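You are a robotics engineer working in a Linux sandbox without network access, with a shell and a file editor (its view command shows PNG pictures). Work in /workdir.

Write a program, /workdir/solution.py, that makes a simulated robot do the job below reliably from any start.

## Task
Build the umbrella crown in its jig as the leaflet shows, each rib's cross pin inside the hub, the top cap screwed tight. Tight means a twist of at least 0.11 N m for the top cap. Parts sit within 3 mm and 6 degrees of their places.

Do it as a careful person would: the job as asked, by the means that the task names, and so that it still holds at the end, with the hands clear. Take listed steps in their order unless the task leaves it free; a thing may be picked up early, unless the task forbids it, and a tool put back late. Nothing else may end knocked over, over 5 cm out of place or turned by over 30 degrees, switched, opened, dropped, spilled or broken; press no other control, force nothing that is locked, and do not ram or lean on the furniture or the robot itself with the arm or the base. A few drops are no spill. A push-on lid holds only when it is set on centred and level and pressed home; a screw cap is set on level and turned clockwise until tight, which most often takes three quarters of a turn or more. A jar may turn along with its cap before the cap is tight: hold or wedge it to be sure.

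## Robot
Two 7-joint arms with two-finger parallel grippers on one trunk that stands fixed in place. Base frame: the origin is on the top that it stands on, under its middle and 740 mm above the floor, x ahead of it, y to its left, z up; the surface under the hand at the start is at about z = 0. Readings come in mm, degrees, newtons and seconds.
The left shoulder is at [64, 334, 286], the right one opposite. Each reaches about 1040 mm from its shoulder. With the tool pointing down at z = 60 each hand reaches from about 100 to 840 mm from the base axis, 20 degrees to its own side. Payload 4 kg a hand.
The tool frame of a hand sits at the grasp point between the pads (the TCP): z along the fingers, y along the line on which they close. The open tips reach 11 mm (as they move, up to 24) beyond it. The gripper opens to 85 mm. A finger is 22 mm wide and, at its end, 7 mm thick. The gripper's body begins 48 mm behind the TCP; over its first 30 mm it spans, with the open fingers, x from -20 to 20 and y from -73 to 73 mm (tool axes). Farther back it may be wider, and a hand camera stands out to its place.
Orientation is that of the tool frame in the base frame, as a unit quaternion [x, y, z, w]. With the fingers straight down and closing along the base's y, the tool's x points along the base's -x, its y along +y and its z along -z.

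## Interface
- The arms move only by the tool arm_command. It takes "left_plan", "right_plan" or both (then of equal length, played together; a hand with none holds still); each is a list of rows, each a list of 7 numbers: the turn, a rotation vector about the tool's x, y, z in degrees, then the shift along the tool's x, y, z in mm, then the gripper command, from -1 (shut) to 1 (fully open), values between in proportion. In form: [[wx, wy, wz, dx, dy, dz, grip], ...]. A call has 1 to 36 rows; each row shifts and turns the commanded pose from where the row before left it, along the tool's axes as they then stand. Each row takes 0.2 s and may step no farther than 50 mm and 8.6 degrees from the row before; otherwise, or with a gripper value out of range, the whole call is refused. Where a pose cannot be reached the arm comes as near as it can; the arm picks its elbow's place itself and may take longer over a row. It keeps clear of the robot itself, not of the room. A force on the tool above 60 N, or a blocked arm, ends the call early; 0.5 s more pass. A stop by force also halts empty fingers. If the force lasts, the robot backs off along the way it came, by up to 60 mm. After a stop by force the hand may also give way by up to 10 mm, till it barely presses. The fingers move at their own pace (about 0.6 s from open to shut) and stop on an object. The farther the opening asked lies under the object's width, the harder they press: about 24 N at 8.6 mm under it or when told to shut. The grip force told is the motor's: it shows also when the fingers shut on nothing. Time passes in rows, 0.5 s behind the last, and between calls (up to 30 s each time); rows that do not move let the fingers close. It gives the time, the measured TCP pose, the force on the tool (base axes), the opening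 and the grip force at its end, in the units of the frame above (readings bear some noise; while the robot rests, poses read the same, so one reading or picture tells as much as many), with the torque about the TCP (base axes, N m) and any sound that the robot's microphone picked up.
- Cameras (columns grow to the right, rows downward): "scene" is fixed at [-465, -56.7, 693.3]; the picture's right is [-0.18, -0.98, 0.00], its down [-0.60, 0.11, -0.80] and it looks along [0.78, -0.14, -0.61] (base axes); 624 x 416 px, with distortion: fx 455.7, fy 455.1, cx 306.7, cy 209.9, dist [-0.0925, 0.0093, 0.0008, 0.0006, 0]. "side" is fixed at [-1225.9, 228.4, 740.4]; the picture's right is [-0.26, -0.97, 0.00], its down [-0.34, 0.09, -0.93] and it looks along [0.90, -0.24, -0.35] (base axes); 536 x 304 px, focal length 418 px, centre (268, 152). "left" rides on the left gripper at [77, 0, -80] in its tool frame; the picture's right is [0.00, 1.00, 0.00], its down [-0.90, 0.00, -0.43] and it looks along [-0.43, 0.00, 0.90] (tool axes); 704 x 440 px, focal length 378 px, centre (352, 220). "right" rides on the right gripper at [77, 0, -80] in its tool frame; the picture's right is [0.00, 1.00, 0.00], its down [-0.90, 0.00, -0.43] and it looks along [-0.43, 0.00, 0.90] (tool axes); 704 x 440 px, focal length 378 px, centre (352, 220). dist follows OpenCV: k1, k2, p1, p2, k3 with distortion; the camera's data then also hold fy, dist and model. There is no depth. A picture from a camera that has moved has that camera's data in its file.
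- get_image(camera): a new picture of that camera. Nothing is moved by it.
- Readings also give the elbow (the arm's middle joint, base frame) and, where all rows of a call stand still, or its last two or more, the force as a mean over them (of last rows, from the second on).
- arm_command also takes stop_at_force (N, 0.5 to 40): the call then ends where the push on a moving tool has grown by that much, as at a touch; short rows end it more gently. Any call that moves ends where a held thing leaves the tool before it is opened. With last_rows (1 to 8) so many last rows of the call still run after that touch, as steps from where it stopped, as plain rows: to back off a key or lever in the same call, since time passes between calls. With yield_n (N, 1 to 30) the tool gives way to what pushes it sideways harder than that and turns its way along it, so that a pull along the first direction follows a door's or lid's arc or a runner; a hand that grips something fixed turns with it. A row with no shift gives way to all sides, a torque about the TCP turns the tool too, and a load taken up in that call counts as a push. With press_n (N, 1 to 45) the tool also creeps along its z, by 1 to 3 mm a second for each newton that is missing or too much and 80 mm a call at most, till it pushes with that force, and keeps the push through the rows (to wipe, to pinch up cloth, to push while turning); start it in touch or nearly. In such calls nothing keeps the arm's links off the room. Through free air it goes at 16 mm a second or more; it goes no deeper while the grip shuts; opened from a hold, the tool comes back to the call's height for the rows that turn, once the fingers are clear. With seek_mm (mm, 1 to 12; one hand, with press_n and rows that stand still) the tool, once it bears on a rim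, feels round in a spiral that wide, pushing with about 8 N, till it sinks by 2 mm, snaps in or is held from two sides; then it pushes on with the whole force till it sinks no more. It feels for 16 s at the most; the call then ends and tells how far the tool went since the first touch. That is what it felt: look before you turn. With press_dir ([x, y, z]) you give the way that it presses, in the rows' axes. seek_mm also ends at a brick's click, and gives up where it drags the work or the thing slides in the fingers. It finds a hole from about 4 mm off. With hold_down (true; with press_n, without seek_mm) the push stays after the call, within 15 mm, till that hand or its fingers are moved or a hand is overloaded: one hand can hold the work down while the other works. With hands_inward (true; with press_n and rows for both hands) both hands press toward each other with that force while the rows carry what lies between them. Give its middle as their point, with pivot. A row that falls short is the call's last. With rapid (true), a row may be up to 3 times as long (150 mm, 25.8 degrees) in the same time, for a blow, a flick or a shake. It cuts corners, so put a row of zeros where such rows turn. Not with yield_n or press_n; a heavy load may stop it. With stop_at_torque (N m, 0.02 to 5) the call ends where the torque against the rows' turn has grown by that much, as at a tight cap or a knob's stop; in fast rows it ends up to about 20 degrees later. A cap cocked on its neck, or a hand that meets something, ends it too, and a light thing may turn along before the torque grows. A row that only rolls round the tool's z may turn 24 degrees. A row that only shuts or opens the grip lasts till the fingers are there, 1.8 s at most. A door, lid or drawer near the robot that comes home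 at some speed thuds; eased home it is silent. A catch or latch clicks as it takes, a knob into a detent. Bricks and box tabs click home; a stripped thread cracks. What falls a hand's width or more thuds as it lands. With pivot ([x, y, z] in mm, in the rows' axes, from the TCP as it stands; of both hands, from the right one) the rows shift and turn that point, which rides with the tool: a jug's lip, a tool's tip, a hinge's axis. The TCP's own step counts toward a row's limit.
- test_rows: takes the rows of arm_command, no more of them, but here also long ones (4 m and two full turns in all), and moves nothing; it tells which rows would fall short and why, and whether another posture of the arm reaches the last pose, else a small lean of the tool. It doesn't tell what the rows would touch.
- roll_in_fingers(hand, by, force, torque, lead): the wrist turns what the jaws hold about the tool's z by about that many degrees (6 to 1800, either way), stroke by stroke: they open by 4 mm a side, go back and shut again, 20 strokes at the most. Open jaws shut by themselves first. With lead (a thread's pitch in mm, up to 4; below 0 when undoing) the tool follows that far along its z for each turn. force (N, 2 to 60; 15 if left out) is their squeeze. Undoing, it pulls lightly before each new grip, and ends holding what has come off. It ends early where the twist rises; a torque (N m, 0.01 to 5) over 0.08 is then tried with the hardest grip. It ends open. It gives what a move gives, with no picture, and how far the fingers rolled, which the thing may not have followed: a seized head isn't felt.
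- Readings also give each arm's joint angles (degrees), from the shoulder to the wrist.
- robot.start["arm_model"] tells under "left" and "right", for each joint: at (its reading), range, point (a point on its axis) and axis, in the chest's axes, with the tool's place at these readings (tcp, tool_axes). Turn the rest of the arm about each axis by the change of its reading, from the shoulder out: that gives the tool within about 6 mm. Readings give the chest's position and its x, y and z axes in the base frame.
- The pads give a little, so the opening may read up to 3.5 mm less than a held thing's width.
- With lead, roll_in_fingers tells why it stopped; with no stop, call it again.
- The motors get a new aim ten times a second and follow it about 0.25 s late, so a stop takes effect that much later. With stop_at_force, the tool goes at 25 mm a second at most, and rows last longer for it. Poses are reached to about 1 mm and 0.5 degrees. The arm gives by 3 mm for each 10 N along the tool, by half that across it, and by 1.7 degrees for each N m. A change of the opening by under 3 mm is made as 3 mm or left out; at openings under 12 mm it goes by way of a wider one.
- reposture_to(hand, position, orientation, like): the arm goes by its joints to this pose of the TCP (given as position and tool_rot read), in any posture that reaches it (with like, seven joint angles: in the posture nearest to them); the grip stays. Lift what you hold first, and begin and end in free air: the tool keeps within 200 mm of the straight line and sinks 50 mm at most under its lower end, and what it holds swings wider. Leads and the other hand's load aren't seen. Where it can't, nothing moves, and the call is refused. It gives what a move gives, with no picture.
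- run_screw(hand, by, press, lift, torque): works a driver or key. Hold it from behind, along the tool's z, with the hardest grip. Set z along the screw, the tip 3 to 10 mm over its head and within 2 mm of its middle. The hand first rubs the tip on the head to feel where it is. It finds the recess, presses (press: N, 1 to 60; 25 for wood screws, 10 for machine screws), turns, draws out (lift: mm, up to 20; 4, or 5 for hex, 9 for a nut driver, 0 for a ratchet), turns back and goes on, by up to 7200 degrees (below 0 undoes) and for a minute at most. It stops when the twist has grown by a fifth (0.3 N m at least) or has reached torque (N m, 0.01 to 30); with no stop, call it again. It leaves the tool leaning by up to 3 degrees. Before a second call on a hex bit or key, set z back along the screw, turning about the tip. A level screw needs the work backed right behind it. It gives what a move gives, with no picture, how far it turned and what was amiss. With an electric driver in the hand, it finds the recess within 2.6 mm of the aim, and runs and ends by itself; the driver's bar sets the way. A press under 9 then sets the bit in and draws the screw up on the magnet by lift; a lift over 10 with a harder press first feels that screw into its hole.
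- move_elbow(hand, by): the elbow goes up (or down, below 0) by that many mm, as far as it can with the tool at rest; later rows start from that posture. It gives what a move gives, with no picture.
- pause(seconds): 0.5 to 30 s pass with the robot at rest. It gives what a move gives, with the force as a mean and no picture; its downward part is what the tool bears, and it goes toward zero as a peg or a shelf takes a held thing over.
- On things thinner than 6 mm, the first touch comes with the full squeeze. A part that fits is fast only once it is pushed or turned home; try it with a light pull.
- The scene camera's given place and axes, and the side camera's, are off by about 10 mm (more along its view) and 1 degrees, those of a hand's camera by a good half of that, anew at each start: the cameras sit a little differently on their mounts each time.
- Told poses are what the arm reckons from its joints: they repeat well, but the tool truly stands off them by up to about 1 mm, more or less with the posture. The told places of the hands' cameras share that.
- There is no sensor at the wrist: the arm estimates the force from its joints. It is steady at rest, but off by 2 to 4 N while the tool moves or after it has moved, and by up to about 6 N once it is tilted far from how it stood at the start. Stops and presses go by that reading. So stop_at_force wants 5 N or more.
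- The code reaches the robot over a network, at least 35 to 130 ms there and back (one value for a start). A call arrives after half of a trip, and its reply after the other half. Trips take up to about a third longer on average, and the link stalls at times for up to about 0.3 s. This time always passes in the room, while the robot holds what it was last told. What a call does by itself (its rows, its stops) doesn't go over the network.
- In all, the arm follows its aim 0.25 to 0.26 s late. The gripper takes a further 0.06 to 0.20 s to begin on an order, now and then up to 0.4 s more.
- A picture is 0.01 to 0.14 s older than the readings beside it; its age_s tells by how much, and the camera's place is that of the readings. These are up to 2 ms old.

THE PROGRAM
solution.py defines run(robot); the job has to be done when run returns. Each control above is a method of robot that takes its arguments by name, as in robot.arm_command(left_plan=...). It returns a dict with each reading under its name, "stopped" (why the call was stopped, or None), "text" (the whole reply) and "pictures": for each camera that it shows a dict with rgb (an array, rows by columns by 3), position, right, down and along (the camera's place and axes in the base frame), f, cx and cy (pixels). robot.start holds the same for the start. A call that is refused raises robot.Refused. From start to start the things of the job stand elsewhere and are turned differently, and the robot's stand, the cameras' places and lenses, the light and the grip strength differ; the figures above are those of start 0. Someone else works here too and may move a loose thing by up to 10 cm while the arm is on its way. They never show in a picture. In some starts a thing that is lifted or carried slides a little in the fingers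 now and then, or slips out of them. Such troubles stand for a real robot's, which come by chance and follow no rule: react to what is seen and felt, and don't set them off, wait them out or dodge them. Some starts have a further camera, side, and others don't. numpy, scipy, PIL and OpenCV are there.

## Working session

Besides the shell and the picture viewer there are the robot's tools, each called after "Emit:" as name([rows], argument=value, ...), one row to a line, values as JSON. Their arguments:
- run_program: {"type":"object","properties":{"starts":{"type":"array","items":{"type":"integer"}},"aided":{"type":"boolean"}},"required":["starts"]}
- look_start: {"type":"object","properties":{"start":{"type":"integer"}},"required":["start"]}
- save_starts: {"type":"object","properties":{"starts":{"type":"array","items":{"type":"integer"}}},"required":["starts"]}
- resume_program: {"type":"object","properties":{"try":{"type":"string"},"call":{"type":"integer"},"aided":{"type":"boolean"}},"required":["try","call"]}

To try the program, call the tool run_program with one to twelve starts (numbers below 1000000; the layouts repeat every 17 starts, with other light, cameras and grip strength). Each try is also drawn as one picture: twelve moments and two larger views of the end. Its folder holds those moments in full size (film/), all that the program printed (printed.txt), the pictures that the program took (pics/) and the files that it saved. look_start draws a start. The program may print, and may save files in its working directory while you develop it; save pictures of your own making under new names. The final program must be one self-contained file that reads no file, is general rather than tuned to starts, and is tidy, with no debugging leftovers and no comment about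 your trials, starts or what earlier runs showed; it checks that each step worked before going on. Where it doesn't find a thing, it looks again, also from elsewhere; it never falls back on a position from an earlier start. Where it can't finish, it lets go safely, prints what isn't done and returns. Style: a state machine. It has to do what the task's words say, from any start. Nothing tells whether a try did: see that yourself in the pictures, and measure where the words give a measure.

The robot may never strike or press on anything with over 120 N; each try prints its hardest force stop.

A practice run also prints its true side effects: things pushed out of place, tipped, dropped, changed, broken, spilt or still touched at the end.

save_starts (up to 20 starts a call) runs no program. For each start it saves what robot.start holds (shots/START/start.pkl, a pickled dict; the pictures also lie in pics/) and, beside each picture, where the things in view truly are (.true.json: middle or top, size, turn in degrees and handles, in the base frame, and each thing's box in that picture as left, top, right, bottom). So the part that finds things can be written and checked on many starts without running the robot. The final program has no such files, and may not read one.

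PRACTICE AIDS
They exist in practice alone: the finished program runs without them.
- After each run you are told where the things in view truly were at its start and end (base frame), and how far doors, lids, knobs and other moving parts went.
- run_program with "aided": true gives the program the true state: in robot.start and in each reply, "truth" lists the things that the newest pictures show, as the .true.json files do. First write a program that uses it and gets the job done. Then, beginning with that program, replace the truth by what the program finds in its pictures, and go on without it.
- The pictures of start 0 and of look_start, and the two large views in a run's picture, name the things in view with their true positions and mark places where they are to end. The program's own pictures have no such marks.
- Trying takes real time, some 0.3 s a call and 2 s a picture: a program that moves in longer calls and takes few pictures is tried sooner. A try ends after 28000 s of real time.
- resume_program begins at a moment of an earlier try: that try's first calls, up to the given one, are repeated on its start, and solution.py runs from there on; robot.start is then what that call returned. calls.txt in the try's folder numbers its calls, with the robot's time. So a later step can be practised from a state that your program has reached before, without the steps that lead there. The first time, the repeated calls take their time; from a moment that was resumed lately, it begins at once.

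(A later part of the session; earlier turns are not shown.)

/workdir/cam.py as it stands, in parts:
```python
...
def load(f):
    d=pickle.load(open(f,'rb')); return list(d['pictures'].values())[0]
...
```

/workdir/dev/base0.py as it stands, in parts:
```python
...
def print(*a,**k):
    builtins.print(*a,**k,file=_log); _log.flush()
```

Emit:
run_program(starts=[432,433,434,435,436,437,438,439,440,441,442,443])

```text
start 432: the program ran to its end; ended at 938 s after 437 calls; force stops 0; side effects: none; picture: runs/054_start432/film.png
truly, at the start (base frame, mm): umbrella shaft middle [336.0, 318.0, 65.0], turned -86.0 degrees; black runner middle [47.0, 454.0, 16.0], turned -167.0 degrees; buffer spring middle [445.0, 203.0, 10.0], turned -53.0 degrees; slotted hub middle [487.0, 338.0, 10.0], turned -115.0 degrees; brass lock plate middle [325.0, 226.0, 5.0], turned -165.0 degrees; red washer middle [128.0, 204.0, 3.0], turned 48.0 degrees; umbrella rib middle [244.0, -51.0, 15.0], turned -14.0 degrees; umbrella rib middle [236.0, -80.0, 15.0], turned -16.0 degrees; umbrella rib middle [228.0, -109.0, 15.0], turned -15.0 degrees; umbrella rib middle [220.0, -138.0, 15.0], turned -14.0 degrees; umbrella rib middle [212.0, -167.0, 15.0], turned -15.0 degrees; umbrella rib middle [204.0, -196.0, 15.0], turned -16.0 degrees; top cap middle [145.0, 77.0, 9.0], turned -170.0 degrees; crown leaflet middle [576.0, 75.0, 133.0], turned -89.0 degrees; shaft stand middle [336.0, 318.0, 13.0], turned -86.0 degrees; rib rest middle [220.0, -122.0, 6.0], turned -105.0 degrees
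truly, at the end (base frame, mm): umbrella shaft middle [280.0, 105.0, 71.0], turned -92.0 degrees; black runner middle [280.0, 105.0, 50.0], turned 98.0 degrees; buffer spring middle [280.0, 105.0, 76.0], turned -53.0 degrees; slotted hub middle [280.0, 105.0, 98.0], turned -149.0 degrees; brass lock plate middle [280.0, 105.0, 113.0], turned -165.0 degrees; umbrella rib middle [334.0, 73.0, 106.0], turned -30.0 degrees; umbrella rib middle [280.0, 42.0, 106.0], turned -90.0 degrees; umbrella rib middle [280.0, 168.0, 106.0], turned 90.0 degrees; umbrella rib middle [335.0, 136.0, 106.0], turned 30.0 degrees; umbrella rib middle [225.0, 136.0, 106.0], turned 150.0 degrees; umbrella rib middle [225.0, 74.0, 106.0], turned -150.0 degrees; top cap middle [280.0, 105.0, 132.0], turned -174.0 degrees; shaft stand middle [336.0, 318.0, 13.0], turned -86.0 degrees; crown leaflet middle [576.0, 75.0, 133.0], turned -89.0 degrees; rib rest middle [220.0, -122.0, 6.0], turned -105.0 degrees
truly, parts that move: white tip turns from 0 (shut) to 90 (open) degrees: -5 at the start, -5 to -5 on the way, -5 at the end
Setback: the runner is not where it was seen.
The crown is built.

start 433: the program ran to its end; ended at 764 s after 371 calls; force stops 0; side effects: none; picture: runs/054_start433/film.png
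truly, at the start (base frame, mm): umbrella shaft middle [359.0, 304.0, 65.0], turned -82.0 degrees; black runner middle [153.0, 304.0, 16.0], turned -23.0 degrees; buffer spring middle [136.0, 195.0, 10.0], turned -27.0 degrees; slotted hub middle [181.0, 53.0, 10.0], turned -117.0 degrees; brass lock plate middle [193.0, 584.0, 5.0], turned -13.0 degrees; red washer middle [433.0, 526.0, 3.0], turned 65.0 degrees; umbrella rib middle [270.0, -14.0, 15.0], turned 11.0 degrees; umbrella rib middle [275.0, -44.0, 15.0], turned 9.0 degrees; umbrella rib middle [280.0, -73.0, 15.0], turned 10.0 degrees; umbrella rib middle [285.0, -103.0, 15.0], turned 11.0 degrees; umbrella rib middle [290.0, -132.0, 15.0], turned 10.0 degrees; umbrella rib middle [295.0, -162.0, 15.0], turned 9.0 degrees; top cap middle [336.0, 407.0, 9.0], turned -158.0 degrees; crown leaflet middle [532.0, 175.0, 133.0], turned -90.0 degrees; shaft stand middle [359.0, 304.0, 13.0], turned -82.0 degrees; rib rest middle [279.0, -88.0, 6.0], turned -80.0 degrees
truly, at the end (base frame, mm): umbrella shaft middle [280.0, 155.0, 71.0], turned -93.0 degrees; black runner middle [280.0, 155.0, 50.0], turned -1.0 degrees; slotted hub middle [280.0, 155.0, 98.0], turned -90.0 degrees; brass lock plate middle [281.0, 155.0, 113.0], turned -72.0 degrees; red washer middle [280.0, 155.0, 121.0], turned 36.0 degrees; umbrella rib middle [334.0, 123.0, 106.0], turned -30.0 degrees; umbrella rib middle [225.0, 123.0, 106.0], turned -150.0 degrees; umbrella rib middle [335.0, 186.0, 106.0], turned 30.0 degrees; umbrella rib middle [226.0, 187.0, 106.0], turned 150.0 degrees; umbrella rib middle [280.0, 218.0, 106.0], turned 90.0 degrees; umbrella rib middle [280.0, 92.0, 106.0], turned -90.0 degrees; top cap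 middle [280.0, 155.0, 132.0], turned 151.0 degrees; crown leaflet middle [532.0, 175.0, 133.0], turned -90.0 degrees; shaft stand middle [359.0, 304.0, 13.0], turned -82.0 degrees; rib rest middle [279.0, -88.0, 6.0], turned -80.0 degrees
The crown is built.

start 434: the program ran to its end; ended at 997 s after 447 calls; force stops 0; side effects: none; picture: runs/054_start434/film.png
truly, at the start (base frame, mm): umbrella shaft middle [291.0, 297.0, 65.0], turned -124.0 degrees; black runner middle [210.0, 391.0, 16.0], turned -103.0 degrees; buffer spring middle [373.0, 455.0, 10.0], turned 134.0 degrees; slotted hub middle [196.0, 170.0, 10.0], turned -29.0 degrees; brass lock plate middle [455.0, 133.0, 5.0], turned 145.0 degrees; red washer middle [350.0, 543.0, 3.0], turned -74.0 degrees; umbrella rib middle [277.0, -67.0, 15.0], turned 31.0 degrees; umbrella rib middle [292.0, -93.0, 15.0], turned 29.0 degrees; umbrella rib middle [307.0, -119.0, 15.0], turned 30.0 degrees; umbrella rib middle [322.0, -145.0, 15.0], turned 32.0 degrees; umbrella rib middle [337.0, -171.0, 15.0], turned 30.0 degrees; umbrella rib middle [352.0, -197.0, 15.0], turned 29.0 degrees; top cap middle [207.0, 308.0, 9.0], turned 50.0 degrees; crown leaflet middle [617.0, 74.0, 133.0], turned -86.0 degrees; shaft stand middle [291.0, 297.0, 13.0], turned -124.0 degrees; rib rest middle [311.0, -134.0, 6.0], turned -60.0 degrees
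truly, at the end (base frame, mm): umbrella shaft middle [330.0, 105.0, 71.0], turned -151.0 degrees; black runner middle [330.0, 105.0, 50.0], turned 166.0 degrees; buffer spring middle [330.0, 105.0, 76.0], turned 107.0 degrees; slotted hub middle [330.0, 105.0, 98.0], turned -29.0 degrees; brass lock plate middle [330.0, 105.0, 113.0], turned -128.0 degrees; red washer middle [330.0, 105.0, 121.0], turned -116.0 degrees; umbrella rib middle [386.0, 73.0, 106.0], turned -30.0 degrees; umbrella rib middle [385.0, 137.0, 106.0], turned 30.0 degrees; umbrella rib middle [330.0, 168.0, 106.0], turned 90.0 degrees; umbrella rib middle [330.0, 41.0, 106.0], turned -91.0 degrees; umbrella rib middle [276.0, 137.0, 106.0], turned 150.0 degrees; umbrella rib middle [276.0, 73.0, 106.0], turned -151.0 degrees; top cap middle [330.0, 105.0, 132.0], turned 11.0 degrees; shaft stand middle [291.0, 297.0, 13.0], turned -124.0 degrees; crown leaflet middle [617.0, 74.0, 133.0], turned -86.0 degrees; rib rest middle [311.0, -134.0, 6.0], turned -60.0 degrees
Setback: the left arm stopped: stopped (left hand): the held thing left the tool.
Setback: the right arm stopped: stopped in row 3 (right hand): the held thing left the tool.
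The crown is built.

start 435: the program ran to its end; ended at 730 s after 365 calls; force stops 0; side effects: none; picture: runs/054_start435/film.png
truly, at the start (base frame, mm): umbrella shaft middle [266.0, 317.0, 65.0], turned -124.0 degrees; black runner middle [421.0, 508.0, 16.0], turned -153.0 degrees; buffer spring middle [93.0, 406.0, 10.0], turned -75.0 degrees; slotted hub middle [375.0, 208.0, 10.0], turned 115.0 degrees; brass lock plate middle [177.0, 332.0, 5.0], turned 137.0 degrees; red washer middle [511.0, 382.0, 3.0], turned -137.0 degrees; umbrella rib middle [330.0, -71.0, 15.0], turned -23.0 degrees; umbrella rib middle [318.0, -98.0, 15.0], turned -25.0 degrees; umbrella rib middle [305.0, -126.0, 15.0], turned -24.0 degrees; umbrella rib middle [293.0, -153.0, 15.0], turned -23.0 degrees; umbrella rib middle [281.0, -180.0, 15.0], turned -24.0 degrees; umbrella rib middle [268.0, -208.0, 15.0], turned -25.0 degrees; top cap middle [350.0, 386.0, 9.0], turned -20.0 degrees; crown leaflet middle [550.0, 117.0, 133.0], turned -92.0 degrees; rib rest middle [296.0, -138.0, 6.0], turned -114.0 degrees; shaft stand middle [266.0, 317.0, 13.0], turned -124.0 degrees
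truly, at the end (base frame, mm): umbrella shaft middle [280.0, 105.0, 71.0], turned -153.0 degrees; black runner middle [280.0, 105.0, 50.0], turned 162.0 degrees; buffer spring middle [280.0, 105.0, 76.0], turned -75.0 degrees; slotted hub middle [280.0, 105.0, 98.0], turned 90.0 degrees; brass lock plate middle [280.0, 104.0, 113.0], turned 128.0 degrees; red washer middle [280.0, 104.0, 121.0], turned -152.0 degrees; umbrella rib middle [335.0, 136.0, 106.0], turned 30.0 degrees; umbrella rib middle [225.0, 74.0, 106.0], turned -150.0 degrees; umbrella rib middle [280.0, 42.0, 106.0], turned -90.0 degrees; umbrella rib middle [335.0, 73.0, 106.0], turned -30.0 degrees; umbrella rib middle [280.0, 168.0, 106.0], turned 90.0 degrees; umbrella rib middle [226.0, 137.0, 106.0], turned 150.0 degrees; top cap middle [280.0, 105.0, 132.0], turned -98.0 degrees; crown leaflet middle [550.0, 117.0, 133.0], turned -92.0 degrees; shaft stand middle [266.0, 317.0, 13.0], turned -124.0 degrees; rib rest middle [296.0, -138.0, 6.0], turned -114.0 degrees
The crown is built.

start 436: the program ran to its end; ended at 842 s after 384 calls; force stops 0; side effects: none; picture: runs/054_start436/film.png
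truly, at the start (base frame, mm): umbrella shaft middle [284.0, 324.0, 65.0], turned -111.0 degrees; black runner middle [180.0, 267.0, 16.0], turned -141.0 degrees; buffer spring middle [162.0, 462.0, 10.0], turned -23.0 degrees; slotted hub middle [238.0, 18.0, 10.0], turned 33.0 degrees; brass lock plate middle [347.0, 252.0, 5.0], turned -30.0 degrees; red washer middle [112.0, 202.0, 3.0], turned -53.0 degrees; umbrella rib middle [207.0, -66.0, 15.0], turned -26.0 degrees; umbrella rib middle [193.0, -93.0, 15.0], turned -28.0 degrees; umbrella rib middle [180.0, -119.0, 15.0], turned -27.0 degrees; umbrella rib middle [166.0, -146.0, 15.0], turned -25.0 degrees; umbrella rib middle [153.0, -173.0, 15.0], turned -27.0 degrees; umbrella rib middle [139.0, -200.0, 15.0], turned -28.0 degrees; top cap middle [370.0, 472.0, 9.0], turned 161.0 degrees; crown leaflet middle [520.0, 129.0, 133.0], turned -91.0 degrees; shaft stand middle [284.0, 324.0, 13.0], turned -111.0 degrees; rib rest middle [170.0, -131.0, 6.0], turned -117.0 degrees
truly, at the end (base frame, mm): umbrella shaft middle [230.0, 155.0, 71.0], turned -86.0 degrees; black runner middle [230.0, 155.0, 50.0], turned -84.0 degrees; buffer spring middle [230.0, 155.0, 76.0], turned -84.0 degrees; slotted hub middle [230.0, 155.0, 98.0], turned 37.0 degrees; brass lock plate middle [230.0, 154.0, 113.0], turned -13.0 degrees; red washer middle [230.0, 154.0, 121.0], turned -46.0 degrees; umbrella rib middle [285.0, 187.0, 106.0], turned 29.0 degrees; umbrella rib middle [286.0, 124.0, 106.0], turned -31.0 degrees; umbrella rib middle [229.0, 218.0, 106.0], turned 89.0 degrees; umbrella rib middle [175.0, 186.0, 106.0], turned 149.0 degrees; umbrella rib middle [231.0, 92.0, 106.0], turned -91.0 degrees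; umbrella rib middle [176.0, 123.0, 106.0], turned -151.0 degrees; top cap middle [230.0, 154.0, 132.0], turned 102.0 degrees; shaft stand middle [284.0, 324.0, 13.0], turned -111.0 degrees; crown leaflet middle [520.0, 129.0, 133.0], turned -91.0 degrees; rib rest middle [170.0, -131.0, 6.0], turned -117.0 degrees
truly, parts that move: white tip turns from 0 (shut) to 90 (open) degrees: -5 at the start, -5 to -5 on the way, -5 at the end
The crown is built.

start 437: the program ran to its end; ended at 775 s after 345 calls; force stops 0; side effects: none; picture: runs/054_start437/film.png
truly, at the start (base frame, mm): umbrella shaft middle [359.0, 249.0, 65.0], turned -111.0 degrees; black runner middle [293.0, 235.0, 16.0], turned 69.0 degrees; buffer spring middle [260.0, 304.0, 10.0], turned -104.0 degrees; slotted hub middle [235.0, 1.0, 10.0], turned 34.0 degrees; brass lock plate middle [438.0, 238.0, 5.0], turned -68.0 degrees; red washer middle [88.0, 87.0, 3.0], turned 7.0 degrees; umbrella rib middle [280.0, -86.0, 15.0], turned -19.0 degrees; umbrella rib middle [270.0, -115.0, 15.0], turned -21.0 degrees; umbrella rib middle [260.0, -143.0, 15.0], turned -20.0 degrees; umbrella rib middle [250.0, -171.0, 15.0], turned -18.0 degrees; umbrella rib middle [239.0, -199.0, 15.0], turned -20.0 degrees; umbrella rib middle [229.0, -228.0, 15.0], turned -21.0 degrees; top cap middle [324.0, 423.0, 9.0], turned 124.0 degrees; shaft stand middle [359.0, 249.0, 13.0], turned -111.0 degrees; rib rest middle [251.0, -156.0, 6.0], turned -110.0 degrees; crown leaflet middle [604.0, 133.0, 133.0], turned -85.0 degrees
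truly, at the end (base frame, mm): umbrella shaft middle [330.0, 105.0, 71.0], turned -92.0 degrees; black runner middle [330.0, 105.0, 50.0], turned 68.0 degrees; buffer spring middle [330.0, 105.0, 76.0], turned -102.0 degrees; slotted hub middle [330.0, 105.0, 98.0], turned 31.0 degrees; brass lock plate middle [330.0, 106.0, 113.0], turned -68.0 degrees; red washer middle [330.0, 105.0, 121.0], turned -9.0 degrees; umbrella rib middle [385.0, 136.0, 106.0], turned 30.0 degrees; umbrella rib middle [275.0, 137.0, 106.0], turned 150.0 degrees; umbrella rib middle [330.0, 168.0, 106.0], turned 90.0 degrees; umbrella rib middle [275.0, 74.0, 106.0], turned -150.0 degrees; umbrella rib middle [330.0, 43.0, 106.0], turned -90.0 degrees; umbrella rib middle [384.0, 73.0, 106.0], turned -30.0 degrees; top cap middle [330.0, 105.0, 132.0], turned 58.0 degrees; shaft stand middle [359.0, 249.0, 13.0], turned -111.0 degrees; crown leaflet middle [604.0, 133.0, 133.0], turned -85.0 degrees; rib rest middle [251.0, -156.0, 6.0], turned -110.0 degrees
The crown is built.

start 438: the program ran to its end; ended at 867 s after 389 calls; force stops 0; side effects: none; picture: runs/054_start438/film.png
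truly, at the start (base frame, mm): umbrella shaft middle [302.0, 253.0, 65.0], turned -112.0 degrees; black runner middle [407.0, 218.0, 16.0], turned -124.0 degrees; buffer spring middle [127.0, 420.0, 10.0], turned -116.0 degrees; slotted hub middle [283.0, 448.0, 10.0], turned -131.0 degrees; brass lock plate middle [175.0, 170.0, 5.0], turned -82.0 degrees; red washer middle [258.0, 342.0, 3.0], turned 120.0 degrees; umbrella rib middle [260.0, -67.0, 15.0], turned 10.0 degrees; umbrella rib middle [265.0, -97.0, 15.0], turned 8.0 degrees; umbrella rib middle [270.0, -126.0, 15.0], turned 9.0 degrees; umbrella rib middle [275.0, -156.0, 15.0], turned 11.0 degrees; umbrella rib middle [280.0, -186.0, 15.0], turned 9.0 degrees; umbrella rib middle [284.0, -215.0, 15.0], turned 8.0 degrees; top cap middle [408.0, 276.0, 9.0], turned -17.0 degrees; crown leaflet middle [577.0, 96.0, 133.0], turned -96.0 degrees; rib rest middle [269.0, -142.0, 6.0], turned -81.0 degrees; shaft stand middle [302.0, 253.0, 13.0], turned -112.0 degrees
truly, at the end (base frame, mm): umbrella shaft middle [330.0, 105.0, 71.0], turned -91.0 degrees; black runner middle [330.0, 105.0, 50.0], turned -123.0 degrees; buffer spring middle [330.0, 105.0, 76.0], turned -178.0 degrees; slotted hub middle [330.0, 105.0, 98.0], turned -147.0 degrees; brass lock plate middle [329.0, 106.0, 113.0], turned -82.0 degrees; red washer middle [330.0, 105.0, 121.0], turned 122.0 degrees; umbrella rib middle [384.0, 137.0, 106.0], turned 29.0 degrees; umbrella rib middle [330.0, 169.0, 106.0], turned 89.0 degrees; umbrella rib middle [274.0, 137.0, 106.0], turned 150.0 degrees; umbrella rib middle [274.0, 73.0, 106.0], turned -150.0 degrees; umbrella rib middle [330.0, 42.0, 106.0], turned -90.0 degrees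; umbrella rib middle [384.0, 74.0, 106.0], turned -31.0 degrees; top cap middle [329.0, 105.0, 132.0], turned -51.0 degrees; shaft stand middle [302.0, 253.0, 13.0], turned -112.0 degrees; crown leaflet middle [577.0, 96.0, 133.0], turned -96.0 degrees; rib rest middle [269.0, -142.0, 6.0], turned -81.0 degrees
Setback: the left arm stopped: stopped (left hand): the held thing left the tool.
The crown is built.

start 439: the program ran to its end; ended at 821 s after 395 calls; force stops 0; side effects: none; picture: runs/054_start439/film.png
truly, at the start (base frame, mm): umbrella shaft middle [421.0, 341.0, 65.0], turned -109.0 degrees; black runner middle [451.0, 215.0, 16.0], turned 173.0 degrees; buffer spring middle [384.0, 409.0, 10.0], turned 21.0 degrees; slotted hub middle [209.0, 141.0, 10.0], turned 156.0 degrees; brass lock plate middle [141.0, 535.0, 5.0], turned -73.0 degrees; red washer middle [321.0, 293.0, 3.0], turned 53.0 degrees; umbrella rib middle [153.0, -9.0, 15.0], turned 34.0 degrees; umbrella rib middle [170.0, -34.0, 15.0], turned 32.0 degrees; umbrella rib middle [186.0, -59.0, 15.0], turned 33.0 degrees; umbrella rib middle [202.0, -85.0, 15.0], turned 34.0 degrees; umbrella rib middle [218.0, -110.0, 15.0], turned 33.0 degrees; umbrella rib middle [235.0, -135.0, 15.0], turned 32.0 degrees; top cap middle [275.0, 341.0, 9.0], turned -80.0 degrees; shaft stand middle [421.0, 341.0, 13.0], turned -109.0 degrees; white tip middle [510.0, 810.0, 15.0], turned to -5.0 degrees (shut 0.0, open 90.0); rib rest middle [191.0, -74.0, 6.0], turned -57.0 degrees
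truly, at the end (base frame, mm): umbrella shaft middle [330.0, 155.0, 71.0], turned -93.0 degrees; black runner middle [330.0, 155.0, 50.0], turned 177.0 degrees; buffer spring middle [330.0, 155.0, 76.0], turned 6.0 degrees; slotted hub middle [330.0, 155.0, 98.0], turned 150.0 degrees; brass lock plate middle [330.0, 156.0, 113.0], turned -158.0 degrees; red washer middle [331.0, 155.0, 121.0], turned 70.0 degrees; umbrella rib middle [385.0, 186.0, 106.0], turned 30.0 degrees; umbrella rib middle [385.0, 123.0, 106.0], turned -30.0 degrees; umbrella rib middle [330.0, 218.0, 106.0], turned 90.0 degrees; umbrella rib middle [276.0, 187.0, 106.0], turned 150.0 degrees; umbrella rib middle [275.0, 124.0, 106.0], turned -150.0 degrees; umbrella rib middle [330.0, 92.0, 106.0], turned -90.0 degrees; top cap middle [330.0, 155.0, 132.0], turned -119.0 degrees; shaft stand middle [421.0, 341.0, 13.0], turned -109.0 degrees; crown leaflet middle [626.0, 256.0, 133.0], turned -88.0 degrees; rib rest middle [191.0, -74.0, 6.0], turned -57.0 degrees
truly, parts that move: white tip turns from 0 (shut) to 90 (open) degrees: -5 at the start, -5 to -5 on the way, -5 at the end
The crown is built.

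start 440: the program ran to its end; ended at 798 s after 388 calls; force stops 0; side effects: none; picture: runs/054_start440/film.png
truly, at the start (base frame, mm): umbrella shaft middle [297.0, 319.0, 65.0], turned -100.0 degrees; black runner middle [326.0, 398.0, 16.0], turned 63.0 degrees; buffer spring middle [421.0, 389.0, 10.0], turned 96.0 degrees; slotted hub middle [459.0, 5.0, 10.0], turned -145.0 degrees; brass lock plate middle [219.0, 529.0, 5.0], turned 121.0 degrees; red washer middle [268.0, 391.0, 3.0], turned -58.0 degrees; umbrella rib middle [222.0, 29.0, 15.0], turned -10.0 degrees; umbrella rib middle [216.0, -1.0, 15.0], turned -12.0 degrees; umbrella rib middle [210.0, -30.0, 15.0], turned -11.0 degrees; umbrella rib middle [204.0, -59.0, 15.0], turned -10.0 degrees; umbrella rib middle [198.0, -89.0, 15.0], turned -11.0 degrees; umbrella rib middle [192.0, -118.0, 15.0], turned -12.0 degrees; top cap middle [542.0, 420.0, 9.0], turned 119.0 degrees; shaft stand middle [297.0, 319.0, 13.0], turned -100.0 degrees; crown leaflet middle [617.0, 74.0, 133.0], turned -91.0 degrees; rib rest middle [203.0, -44.0, 6.0], turned -101.0 degrees
truly, at the end (base frame, mm): umbrella shaft middle [330.0, 155.0, 71.0], turned -93.0 degrees; black runner middle [330.0, 155.0, 50.0], turned 49.0 degrees; buffer spring middle [330.0, 155.0, 76.0], turned 84.0 degrees; slotted hub middle [330.0, 155.0, 98.0], turned -150.0 degrees; brass lock plate middle [330.0, 155.0, 113.0], turned 58.0 degrees; red washer middle [329.0, 155.0, 121.0], turned 51.0 degrees; umbrella rib middle [384.0, 123.0, 106.0], turned -30.0 degrees; umbrella rib middle [385.0, 186.0, 106.0], turned 30.0 degrees; umbrella rib middle [330.0, 92.0, 106.0], turned -90.0 degrees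; umbrella rib middle [330.0, 218.0, 106.0], turned 90.0 degrees; umbrella rib middle [275.0, 187.0, 106.0], turned 150.0 degrees; umbrella rib middle [275.0, 124.0, 106.0], turned -150.0 degrees; top cap middle [330.0, 155.0, 132.0], turned 58.0 degrees; shaft stand middle [297.0, 319.0, 13.0], turned -100.0 degrees; crown leaflet middle [617.0, 74.0, 133.0], turned -91.0 degrees; rib rest middle [203.0, -44.0, 6.0], turned -101.0 degrees
Setback: the left arm stopped: stopped in row 4 (left hand): the held thing left the tool.
The crown is built.

start 441: the program ran to its end; ended at 790 s after 397 calls; force stops 0; side effects: none; picture: runs/054_start441/film.png
truly, at the start (base frame, mm): umbrella shaft middle [303.0, 396.0, 65.0], turned -69.0 degrees; black runner middle [380.0, 422.0, 16.0], turned -151.0 degrees; buffer spring middle [435.0, 219.0, 10.0], turned -160.0 degrees; slotted hub middle [55.0, 207.0, 10.0], turned -8.0 degrees; brass lock plate middle [337.0, 323.0, 5.0], turned 104.0 degrees; red washer middle [233.0, 423.0, 3.0], turned 51.0 degrees; umbrella rib middle [325.0, -29.0, 15.0], turned -33.0 degrees; umbrella rib middle [308.0, -53.0, 15.0], turned -35.0 degrees; umbrella rib middle [291.0, -78.0, 15.0], turned -34.0 degrees; umbrella rib middle [274.0, -103.0, 15.0], turned -33.0 degrees; umbrella rib middle [257.0, -128.0, 15.0], turned -34.0 degrees; umbrella rib middle [240.0, -153.0, 15.0], turned -35.0 degrees; top cap middle [197.0, 482.0, 9.0], turned -40.0 degrees; crown leaflet middle [605.0, 158.0, 133.0], turned -86.0 degrees; rib rest middle [279.0, -89.0, 6.0], turned -124.0 degrees; shaft stand middle [303.0, 396.0, 13.0], turned -69.0 degrees
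truly, at the end (base frame, mm): umbrella shaft middle [330.0, 155.0, 71.0], turned -93.0 degrees; black runner middle [330.0, 155.0, 50.0], turned -167.0 degrees; buffer spring middle [330.0, 155.0, 76.0], turned -137.0 degrees; slotted hub middle [330.0, 155.0, 98.0], turned 30.0 degrees; brass lock plate middle [330.0, 155.0, 113.0], turned 105.0 degrees; red washer middle [330.0, 155.0, 121.0], turned 24.0 degrees; umbrella rib middle [385.0, 186.0, 106.0], turned 30.0 degrees; umbrella rib middle [276.0, 187.0, 106.0], turned 150.0 degrees; umbrella rib middle [275.0, 124.0, 106.0], turned -150.0 degrees; umbrella rib middle [330.0, 92.0, 106.0], turned -90.0 degrees; umbrella rib middle [330.0, 218.0, 106.0], turned 90.0 degrees; umbrella rib middle [385.0, 123.0, 106.0], turned -30.0 degrees; top cap middle [330.0, 155.0, 132.0], turned -139.0 degrees; crown leaflet middle [610.0, 158.0, 133.0], turned -87.0 degrees; shaft stand middle [303.0, 396.0, 13.0], turned -69.0 degrees; rib rest middle [279.0, -89.0, 6.0], turned -124.0 degrees
The crown is built.

start 442: the program ran to its end; ended at 1492 s after 533 calls; force stops 0; side effects: none; picture: runs/054_start442/film.png
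truly, at the start (base frame, mm): umbrella shaft middle [264.0, 81.0, 65.0], turned -23.0 degrees; black runner middle [6.0, -86.0, 16.0], turned -57.0 degrees; buffer spring middle [51.0, -170.0, 10.0], turned 46.0 degrees; slotted hub middle [198.0, -73.0, 10.0], turned -38.0 degrees; brass lock plate middle [218.0, 195.0, 5.0], turned 147.0 degrees; red washer middle [137.0, -112.0, 3.0], turned -130.0 degrees; umbrella rib middle [340.0, -332.0, 15.0], turned 53.0 degrees; umbrella rib middle [364.0, -350.0, 15.0], turned 51.0 degrees; umbrella rib middle [387.0, -369.0, 15.0], turned 52.0 degrees; umbrella rib middle [411.0, -387.0, 15.0], turned 54.0 degrees; umbrella rib middle [435.0, -406.0, 15.0], turned 52.0 degrees; umbrella rib middle [458.0, -424.0, 15.0], turned 51.0 degrees; top cap middle [171.0, -5.0, 9.0], turned 116.0 degrees; crown leaflet middle [564.0, -73.0, 133.0], turned -49.0 degrees; rib rest middle [397.0, -381.0, 6.0], turned -38.0 degrees; shaft stand middle [264.0, 81.0, 13.0], turned -23.0 degrees
truly, at the end (base frame, mm): umbrella shaft middle [336.0, -152.0, 71.0], turned -45.0 degrees; black runner middle [336.0, -152.0, 50.0], turned -105.0 degrees; buffer spring middle [336.0, -152.0, 76.0], turned 0.0 degrees; slotted hub middle [336.0, -152.0, 98.0], turned -41.0 degrees; brass lock plate middle [336.0, -151.0, 113.0], turned 132.0 degrees; red washer middle [336.0, -152.0, 121.0], turned -138.0 degrees; umbrella rib middle [352.0, -90.0, 106.0], turned 74.0 degrees; umbrella rib middle [397.0, -135.0, 106.0], turned 14.0 degrees; umbrella rib middle [291.0, -107.0, 106.0], turned 134.0 degrees; umbrella rib middle [275.0, -168.0, 106.0], turned -166.0 degrees; umbrella rib middle [320.0, -213.0, 106.0], turned -106.0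 degrees; top cap middle [336.0, -152.0, 132.0], turned 82.0 degrees; crown leaflet middle [564.0, -73.0, 133.0], turned -49.0 degrees; rib rest middle [397.0, -381.0, 6.0], turned -38.0 degrees; shaft stand middle [264.0, 81.0, 13.0], turned -23.0 degrees
truly, parts that move: white tip turns from 0 (shut) to 90 (open) degrees: -5 at the start, -5 to -5 on the way, -5 at the end; white tip turns from 0 (shut) to 90 (open) degrees: -5 at the start, -5 to -5 on the way, -5 at the end; white tip turns from 0 (shut) to 90 (open) degrees: 8 at the start, 8 to 8 on the way, 8 at the end
Setback: the right arm stopped: stopped in row 3 (right hand): the held thing left the tool.
The crown is built.

start 443: the program ran to its end; ended at 807 s after 385 calls; force stops 0; side effects: none; picture: runs/054_start443/film.png
truly, at the start (base frame, mm): umbrella shaft middle [238.0, 249.0, 65.0], turned -67.0 degrees; black runner middle [149.0, 498.0, 16.0], turned -35.0 degrees; buffer spring middle [302.0, 296.0, 10.0], turned 147.0 degrees; slotted hub middle [114.0, 7.0, 10.0], turned -20.0 degrees; brass lock plate middle [138.0, 114.0, 5.0], turned 10.0 degrees; red washer middle [383.0, 244.0, 3.0], turned 36.0 degrees; umbrella rib middle [287.0, -65.0, 15.0], turned -36.0 degrees; umbrella rib middle [269.0, -89.0, 15.0], turned -38.0 degrees; umbrella rib middle [252.0, -113.0, 15.0], turned -37.0 degrees; umbrella rib middle [234.0, -137.0, 15.0], turned -35.0 degrees; umbrella rib middle [216.0, -161.0, 15.0], turned -37.0 degrees; umbrella rib middle [198.0, -186.0, 15.0], turned -38.0 degrees; top cap middle [390.0, 404.0, 9.0], turned 112.0 degrees; crown leaflet middle [549.0, 91.0, 133.0], turned -89.0 degrees; rib rest middle [240.0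, -123.0, 6.0], turned -127.0 degrees; shaft stand middle [238.0, 250.0, 13.0], turned -67.0 degrees
truly, at the end (base frame, mm): umbrella shaft middle [280.0, 105.0, 71.0], turned -91.0 degrees; black runner middle [280.0, 105.0, 50.0], turned -106.0 degrees; buffer spring middle [280.0, 105.0, 76.0], turned 146.0 degrees; slotted hub middle [280.0, 105.0, 98.0], turned -28.0 degrees; brass lock plate middle [280.0, 106.0, 113.0], turned 13.0 degrees; red washer middle [280.0, 106.0, 121.0], turned 37.0 degrees; umbrella rib middle [280.0, 42.0, 106.0], turned -90.0 degrees; umbrella rib middle [224.0, 73.0, 106.0], turned -150.0 degrees; umbrella rib middle [224.0, 137.0, 106.0], turned 150.0 degrees; umbrella rib middle [334.0, 137.0, 106.0], turned 29.0 degrees; umbrella rib middle [280.0, 169.0, 106.0], turned 89.0 degrees; umbrella rib middle [334.0, 74.0, 106.0], turned -30.0 degrees; top cap middle [280.0, 105.0, 132.0], turned 48.0 degrees; shaft stand middle [238.0, 249.0, 13.0], turned -67.0 degrees; crown leaflet middle [549.0, 91.0, 133.0], turned -89.0 degrees; rib rest middle [240.0, -123.0, 6.0], turned -127.0 degrees
The crown is built.
```

View /workdir/runs/054_start442/film.png

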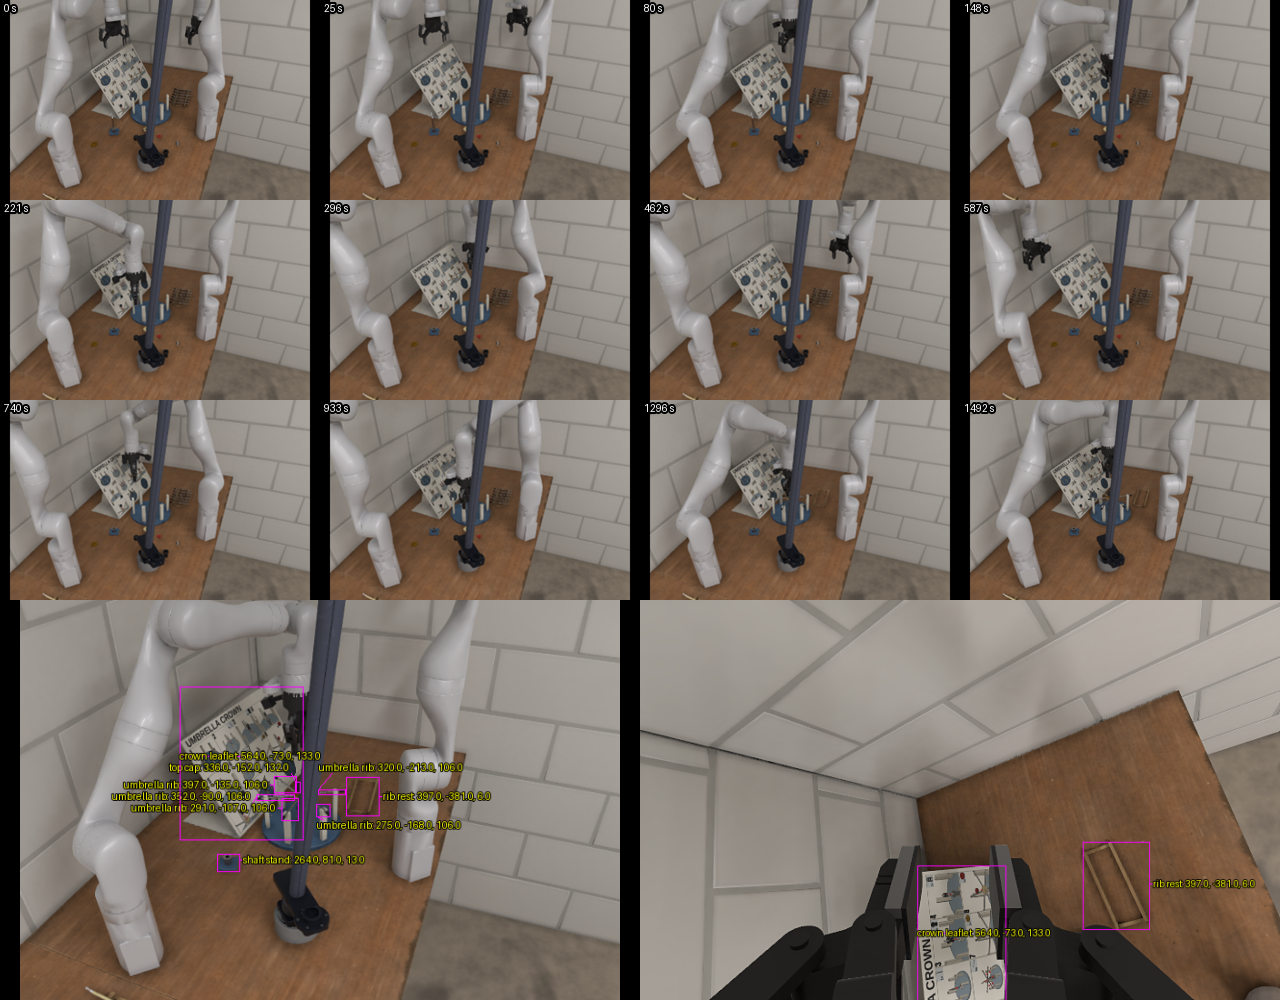

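View /workdir/runs/054_start441/film.png

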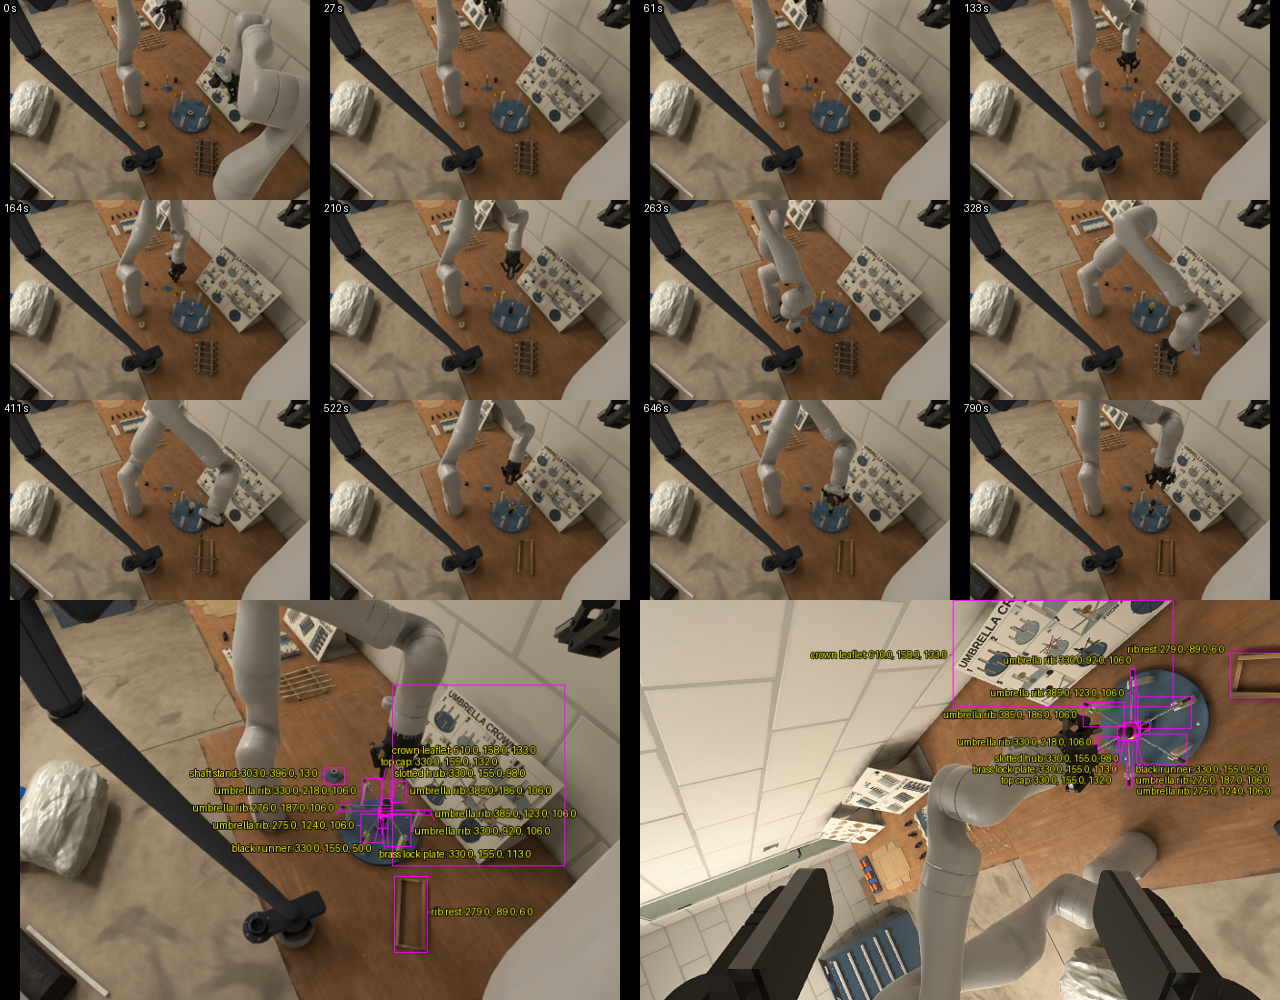

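```bash
cd /workdir; cmp solution.py final_054.py; ls runs/054_start441 runs/054_start441/film; ls runs/054_start441/pics | head -8; ls runs/054_start441/pics | wc -l; head -c 1500 runs/054_start441/calls.txt; cat runs/054_start441/printed.txt; for d in runs/054_*; do echo $d $(grep -ci "thud\|crack" $d/calls.txt); done
```

```text
runs/054_start441:
calls.txt
film
film.png
pics
printed.txt
solution.py

runs/054_start441/film:
00_0s.png
01_27s.png
02_61s.png
03_133s.png
04_164s.png
05_210s.png
06_263s.png
07_328s.png
08_411s.png
09_522s.png
10_646s.png
11_790s.png
000_left.json
000_left.png
000_right.json
000_right.png
000_scene.json
000_scene.png
000_side.json
000_side.png
182
1 1.2 s arm_command
2 2.2 s arm_command
3 3.2 s reposture_to
4 4.2 s arm_command
5 4.2 s get_image
6 9.6 s reposture_to
7 10.5 s arm_command
8 10.6 s get_image
9 15.9 s reposture_to
10 16.9 s arm_command
11 16.9 s get_image
12 22.2 s reposture_to
13 23.2 s arm_command
14 23.2 s get_image
15 26.3 s reposture_to
16 27.2 s arm_command
17 41.9 s reposture_to
18 42.9 s arm_command
19 43.0 s get_image
20 48.3 s reposture_to
21 49.2 s arm_command
22 49.3 s get_image
23 54.6 s reposture_to
24 55.6 s arm_command
25 55.7 s get_image
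26 61.0 s reposture_to
27 62.0 s arm_command
28 62.0 s get_image
29 74.9 s reposture_to
30 75.9 s arm_command
31 78.1 s arm_command
32 78.1 s get_image
33 87.7 s reposture_to
34 88.7 s arm_command
35 88.7 s get_image
36 90.1 s arm_command
37 90.2 s get_image
38 91.8 s arm_command
39 91.8 s get_image
40 124.7 s reposture_to
41 126.5 s arm_command
42 126.6 s get_image
43 130.2 s reposture_to
44 131.2 s arm_command
45 132.8 s arm_command
46 132.8 s get_image
47 133.8 s arm_command
48 137.2 s arm_command
49 138.6 s arm_command
50 138.6 s get_image
51 139.8 s arm_command
52 140.8 s arm_command
53 142.3 s reposture_to
54 143.3 s arm_command
55 145.2 s arm_command
56 147.4 s arm_command
57 149.5 s arm_command
58 150.6 s arm_command
59 152.8 s arm_command
60 152.8 s get_image
61 155.9 s reposture_to
62 157.1 s arm_command
63 157.1 s get_image
64 160.5 s arm_command
65 160.6 s get_image
66 161.4 s arm_command
67 162.8 s arm_command
68 164.1 s arm_command
69 164.2 s The crown is built.
runs/054_start432 0
runs/054_start433 0
runs/054_start434 0
runs/054_start435 0
runs/054_start436 0
runs/054_start437 0
runs/054_start438 0
runs/054_start439 0
runs/054_start440 0
runs/054_start441 0
runs/054_start442 0
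runs/054_start443 0
```

```bash
cd /workdir && cat > m54.py <<'EOF'
import glob,cv2,numpy as np,json
rows=[]
for s,idx in ((442,(-6,-1)),(432,(-6,-1)),(433,(-6,-1))):
    p=sorted(glob.glob(f'runs/054_start{s}/pics/*.png'))
    print(s,[q.split('/')[-1] for q in p[-8:]])
    ims=[]
    for i in idx:
        im=cv2.imread(p[i]); cv2.putText(im,f'{s} {p[i].split("/")[-1]}',(5,20),0,0.6,(0,255,255),2); ims.append(im)
    rows.append(np.hstack(ims))
cv2.imwrite('m54.png',np.vstack(rows))
f=sorted(glob.glob('runs/054_start441/film/*.png'))
ims=[cv2.imread(q,0).astype(np.float32) for q in f]; print(ims[0].shape)
h,w=ims[0].shape
x0,x1,y0,y1=int(.80*w),int(.90*w),int(.40*h),int(.55*h)
for q,im in zip(f,ims):
    print(q.split('/')[-1],np.round(cv2.phaseCorrelate(ims[1][y0:y1,x0:x1].copy(),im[y0:y1,x0:x1].copy())[0],2))
EOF
python3 m54.py
```

```text
442 ['503_left.png', '507_left.png', '511_left.png', '517_left.png', '520_left.png', '522_left.png', '526_left.png', '530_left.png']
432 ['396_left.png', '399_left.png', '404_left.png', '408_left.png', '419_left.png', '421_left.png', '425_left.png', '429_left.png']
433 ['335_left.png', '339_left.png', '343_left.png', '350_left.png', '353_left.png', '355_left.png', '359_left.png', '363_left.png']
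(400, 640)
00_0s.png [-21.12  -1.12]
01_27s.png [0. 0.]
02_61s.png [-0.01  0.01]
03_133s.png [ 0.01 -0.  ]
04_164s.png [-0.01  0.05]
05_210s.png [ 0.75 -0.29]
06_263s.png [ 0.74 -0.2 ]
07_328s.png [ 0.76 -0.18]
08_411s.png [ 0.76 -0.21]
09_522s.png [ 0.76 -0.26]
10_646s.png [ 0.82 -0.22]
11_790s.png [ 0.74 -0.12]
```

View /workdir/m54.png

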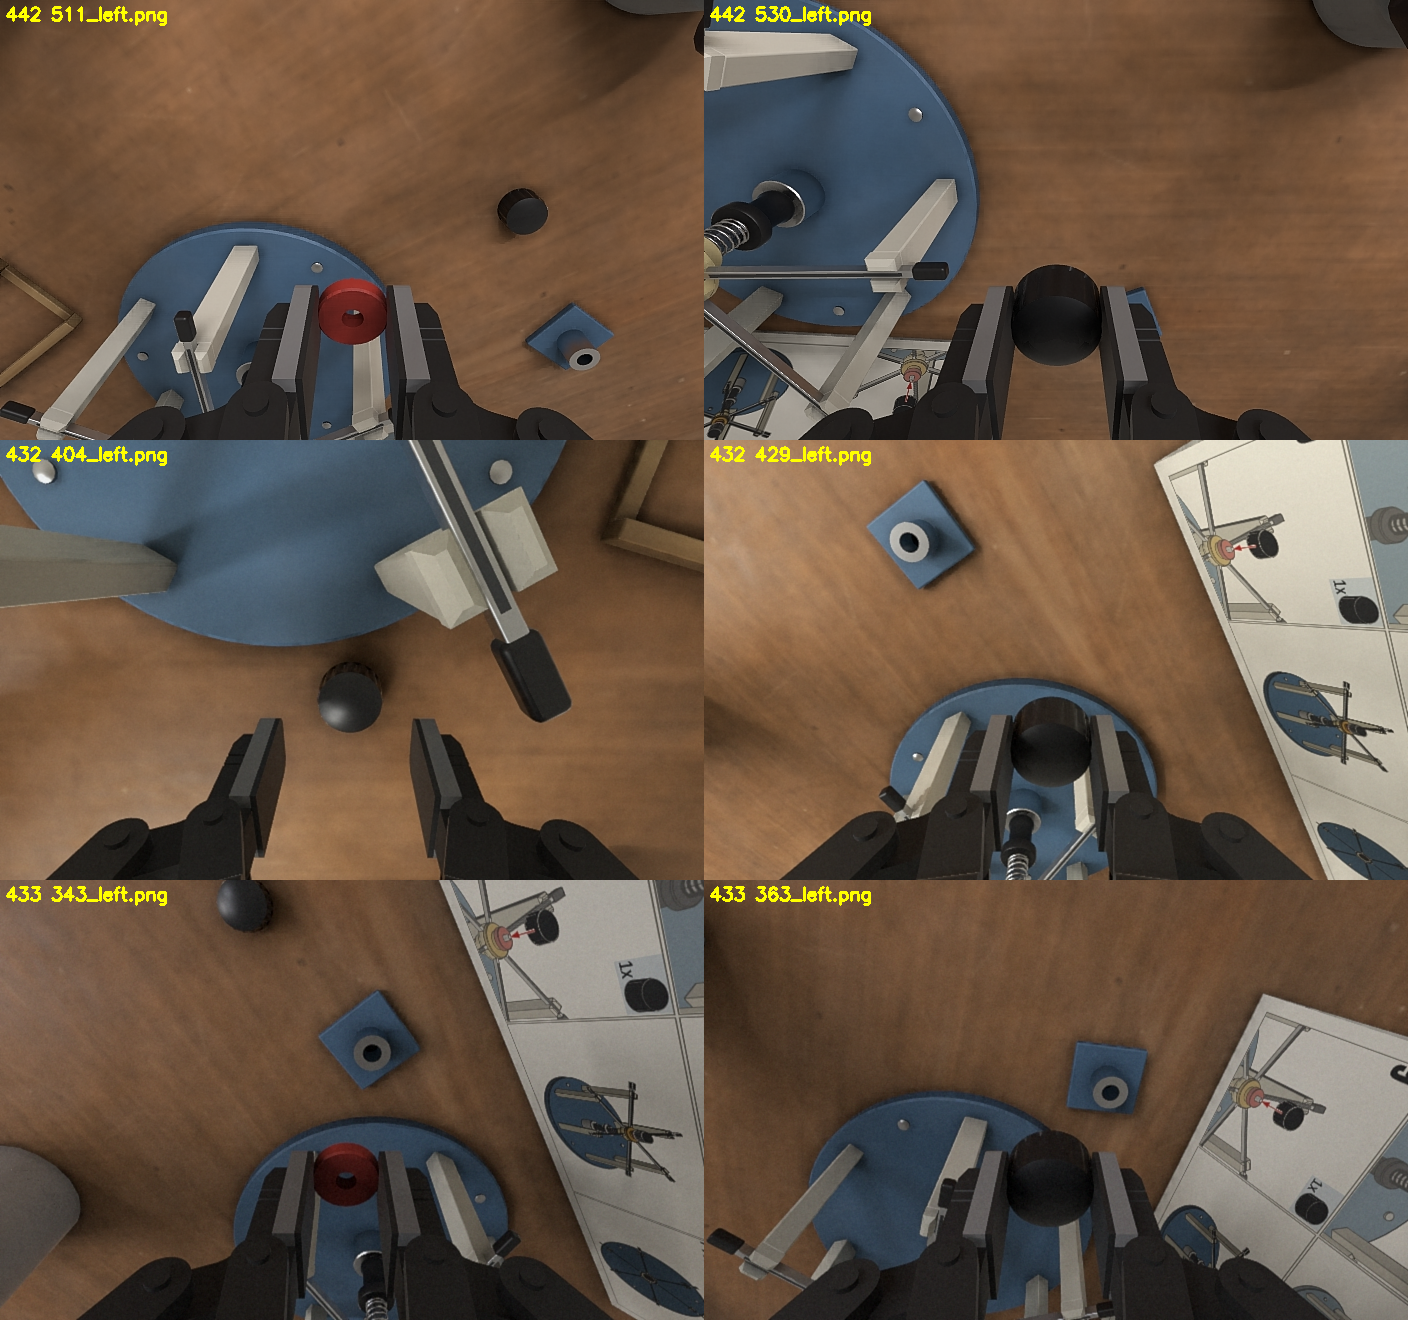

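```bash
cd /workdir && sed -n 66,112p runs/054_start441/calls.txt | tr '\n' ';'; cat > m55.py <<'EOF'
import glob,cv2,numpy as np,json
def get(s,n):
    q=glob.glob(f'runs/054_start{s}/pics/{n:03d}_*.png')[0]
    im=cv2.imread(q); cv2.putText(im,f'{s} {q.split("/")[-1]}',(5,20),0,0.6,(0,255,255),2); return im
calls=[l.split() for l in open('runs/054_start441/calls.txt')]
ns=[int(c[0]) for c in calls if c[3]=='get_image' and 164<float(c[1])<215]; print(ns)
for n in ns:
    j=json.load(open(glob.glob(f'runs/054_start441/pics/{n:03d}_*.json')[0])); print(n,calls[n-1][1],{k:j[k] for k in j if k in('position','along')})
ims=[get(442,517),get(432,399)]+[get(441,n) for n in ns[-4:]]
cv2.imwrite('m55.png',np.vstack([np.hstack(ims[i:i+2]) for i in (0,2,4)]))
EOF
python3 m55.py
```

```text
66 161.4 s arm_command;67 162.8 s arm_command;68 164.1 s arm_command;69 164.2 s get_image;70 167.1 s arm_command;71 168.6 s reposture_to;72 169.6 s arm_command;73 169.7 s get_image;74 171.6 s arm_command;75 172.4 s arm_command;76 176.7 s arm_command;77 177.9 s arm_command;78 180.0 s arm_command;79 180.1 s get_image;80 189.5 s reposture_to;81 190.7 s arm_command;82 190.7 s get_image;83 199.6 s arm_command;84 199.6 s get_image;85 200.4 s arm_command;86 202.0 s arm_command;87 203.6 s arm_command;88 203.7 s get_image;89 205.8 s arm_command;90 210.1 s reposture_to;91 211.5 s arm_command;92 212.9 s arm_command;93 214.6 s arm_command;94 215.8 s arm_command;95 217.8 s arm_command;96 219.4 s arm_command;97 221.1 s reposture_to;98 222.1 s arm_command;99 222.1 s get_image;100 226.8 s arm_command;101 226.8 s get_image;102 227.7 s arm_command;103 229.2 s arm_command;104 230.4 s arm_command;105 230.5 s get_image;106 232.3 s arm_command;107 233.2 s reposture_to;108 234.1 s arm_command;109 234.2 s get_image;110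 236.1 s arm_command;111 236.9 s arm_command;112 240.7 s arm_command;[69, 73, 79, 82, 84, 88]Traceback (most recent call last):
  File "/workdir/m55.py", line 8, in <module>
    j=json.load(open(glob.glob(f'runs/054_start441/pics/{n:03d}_*.json')[0])); print(n,calls[n-1][1],{k:j[k] for k in j if k in('position','along')})
                     ~~~~~~~~~~~~~~~~~~~~~~~~~~~~~~~~~~~~~~~~~~~~~~~~~~~^^^
IndexError: list index out of range
```

View /workdir/m55.png

```text
The path /workdir/m55.png does not exist. Please provide a valid path.
```

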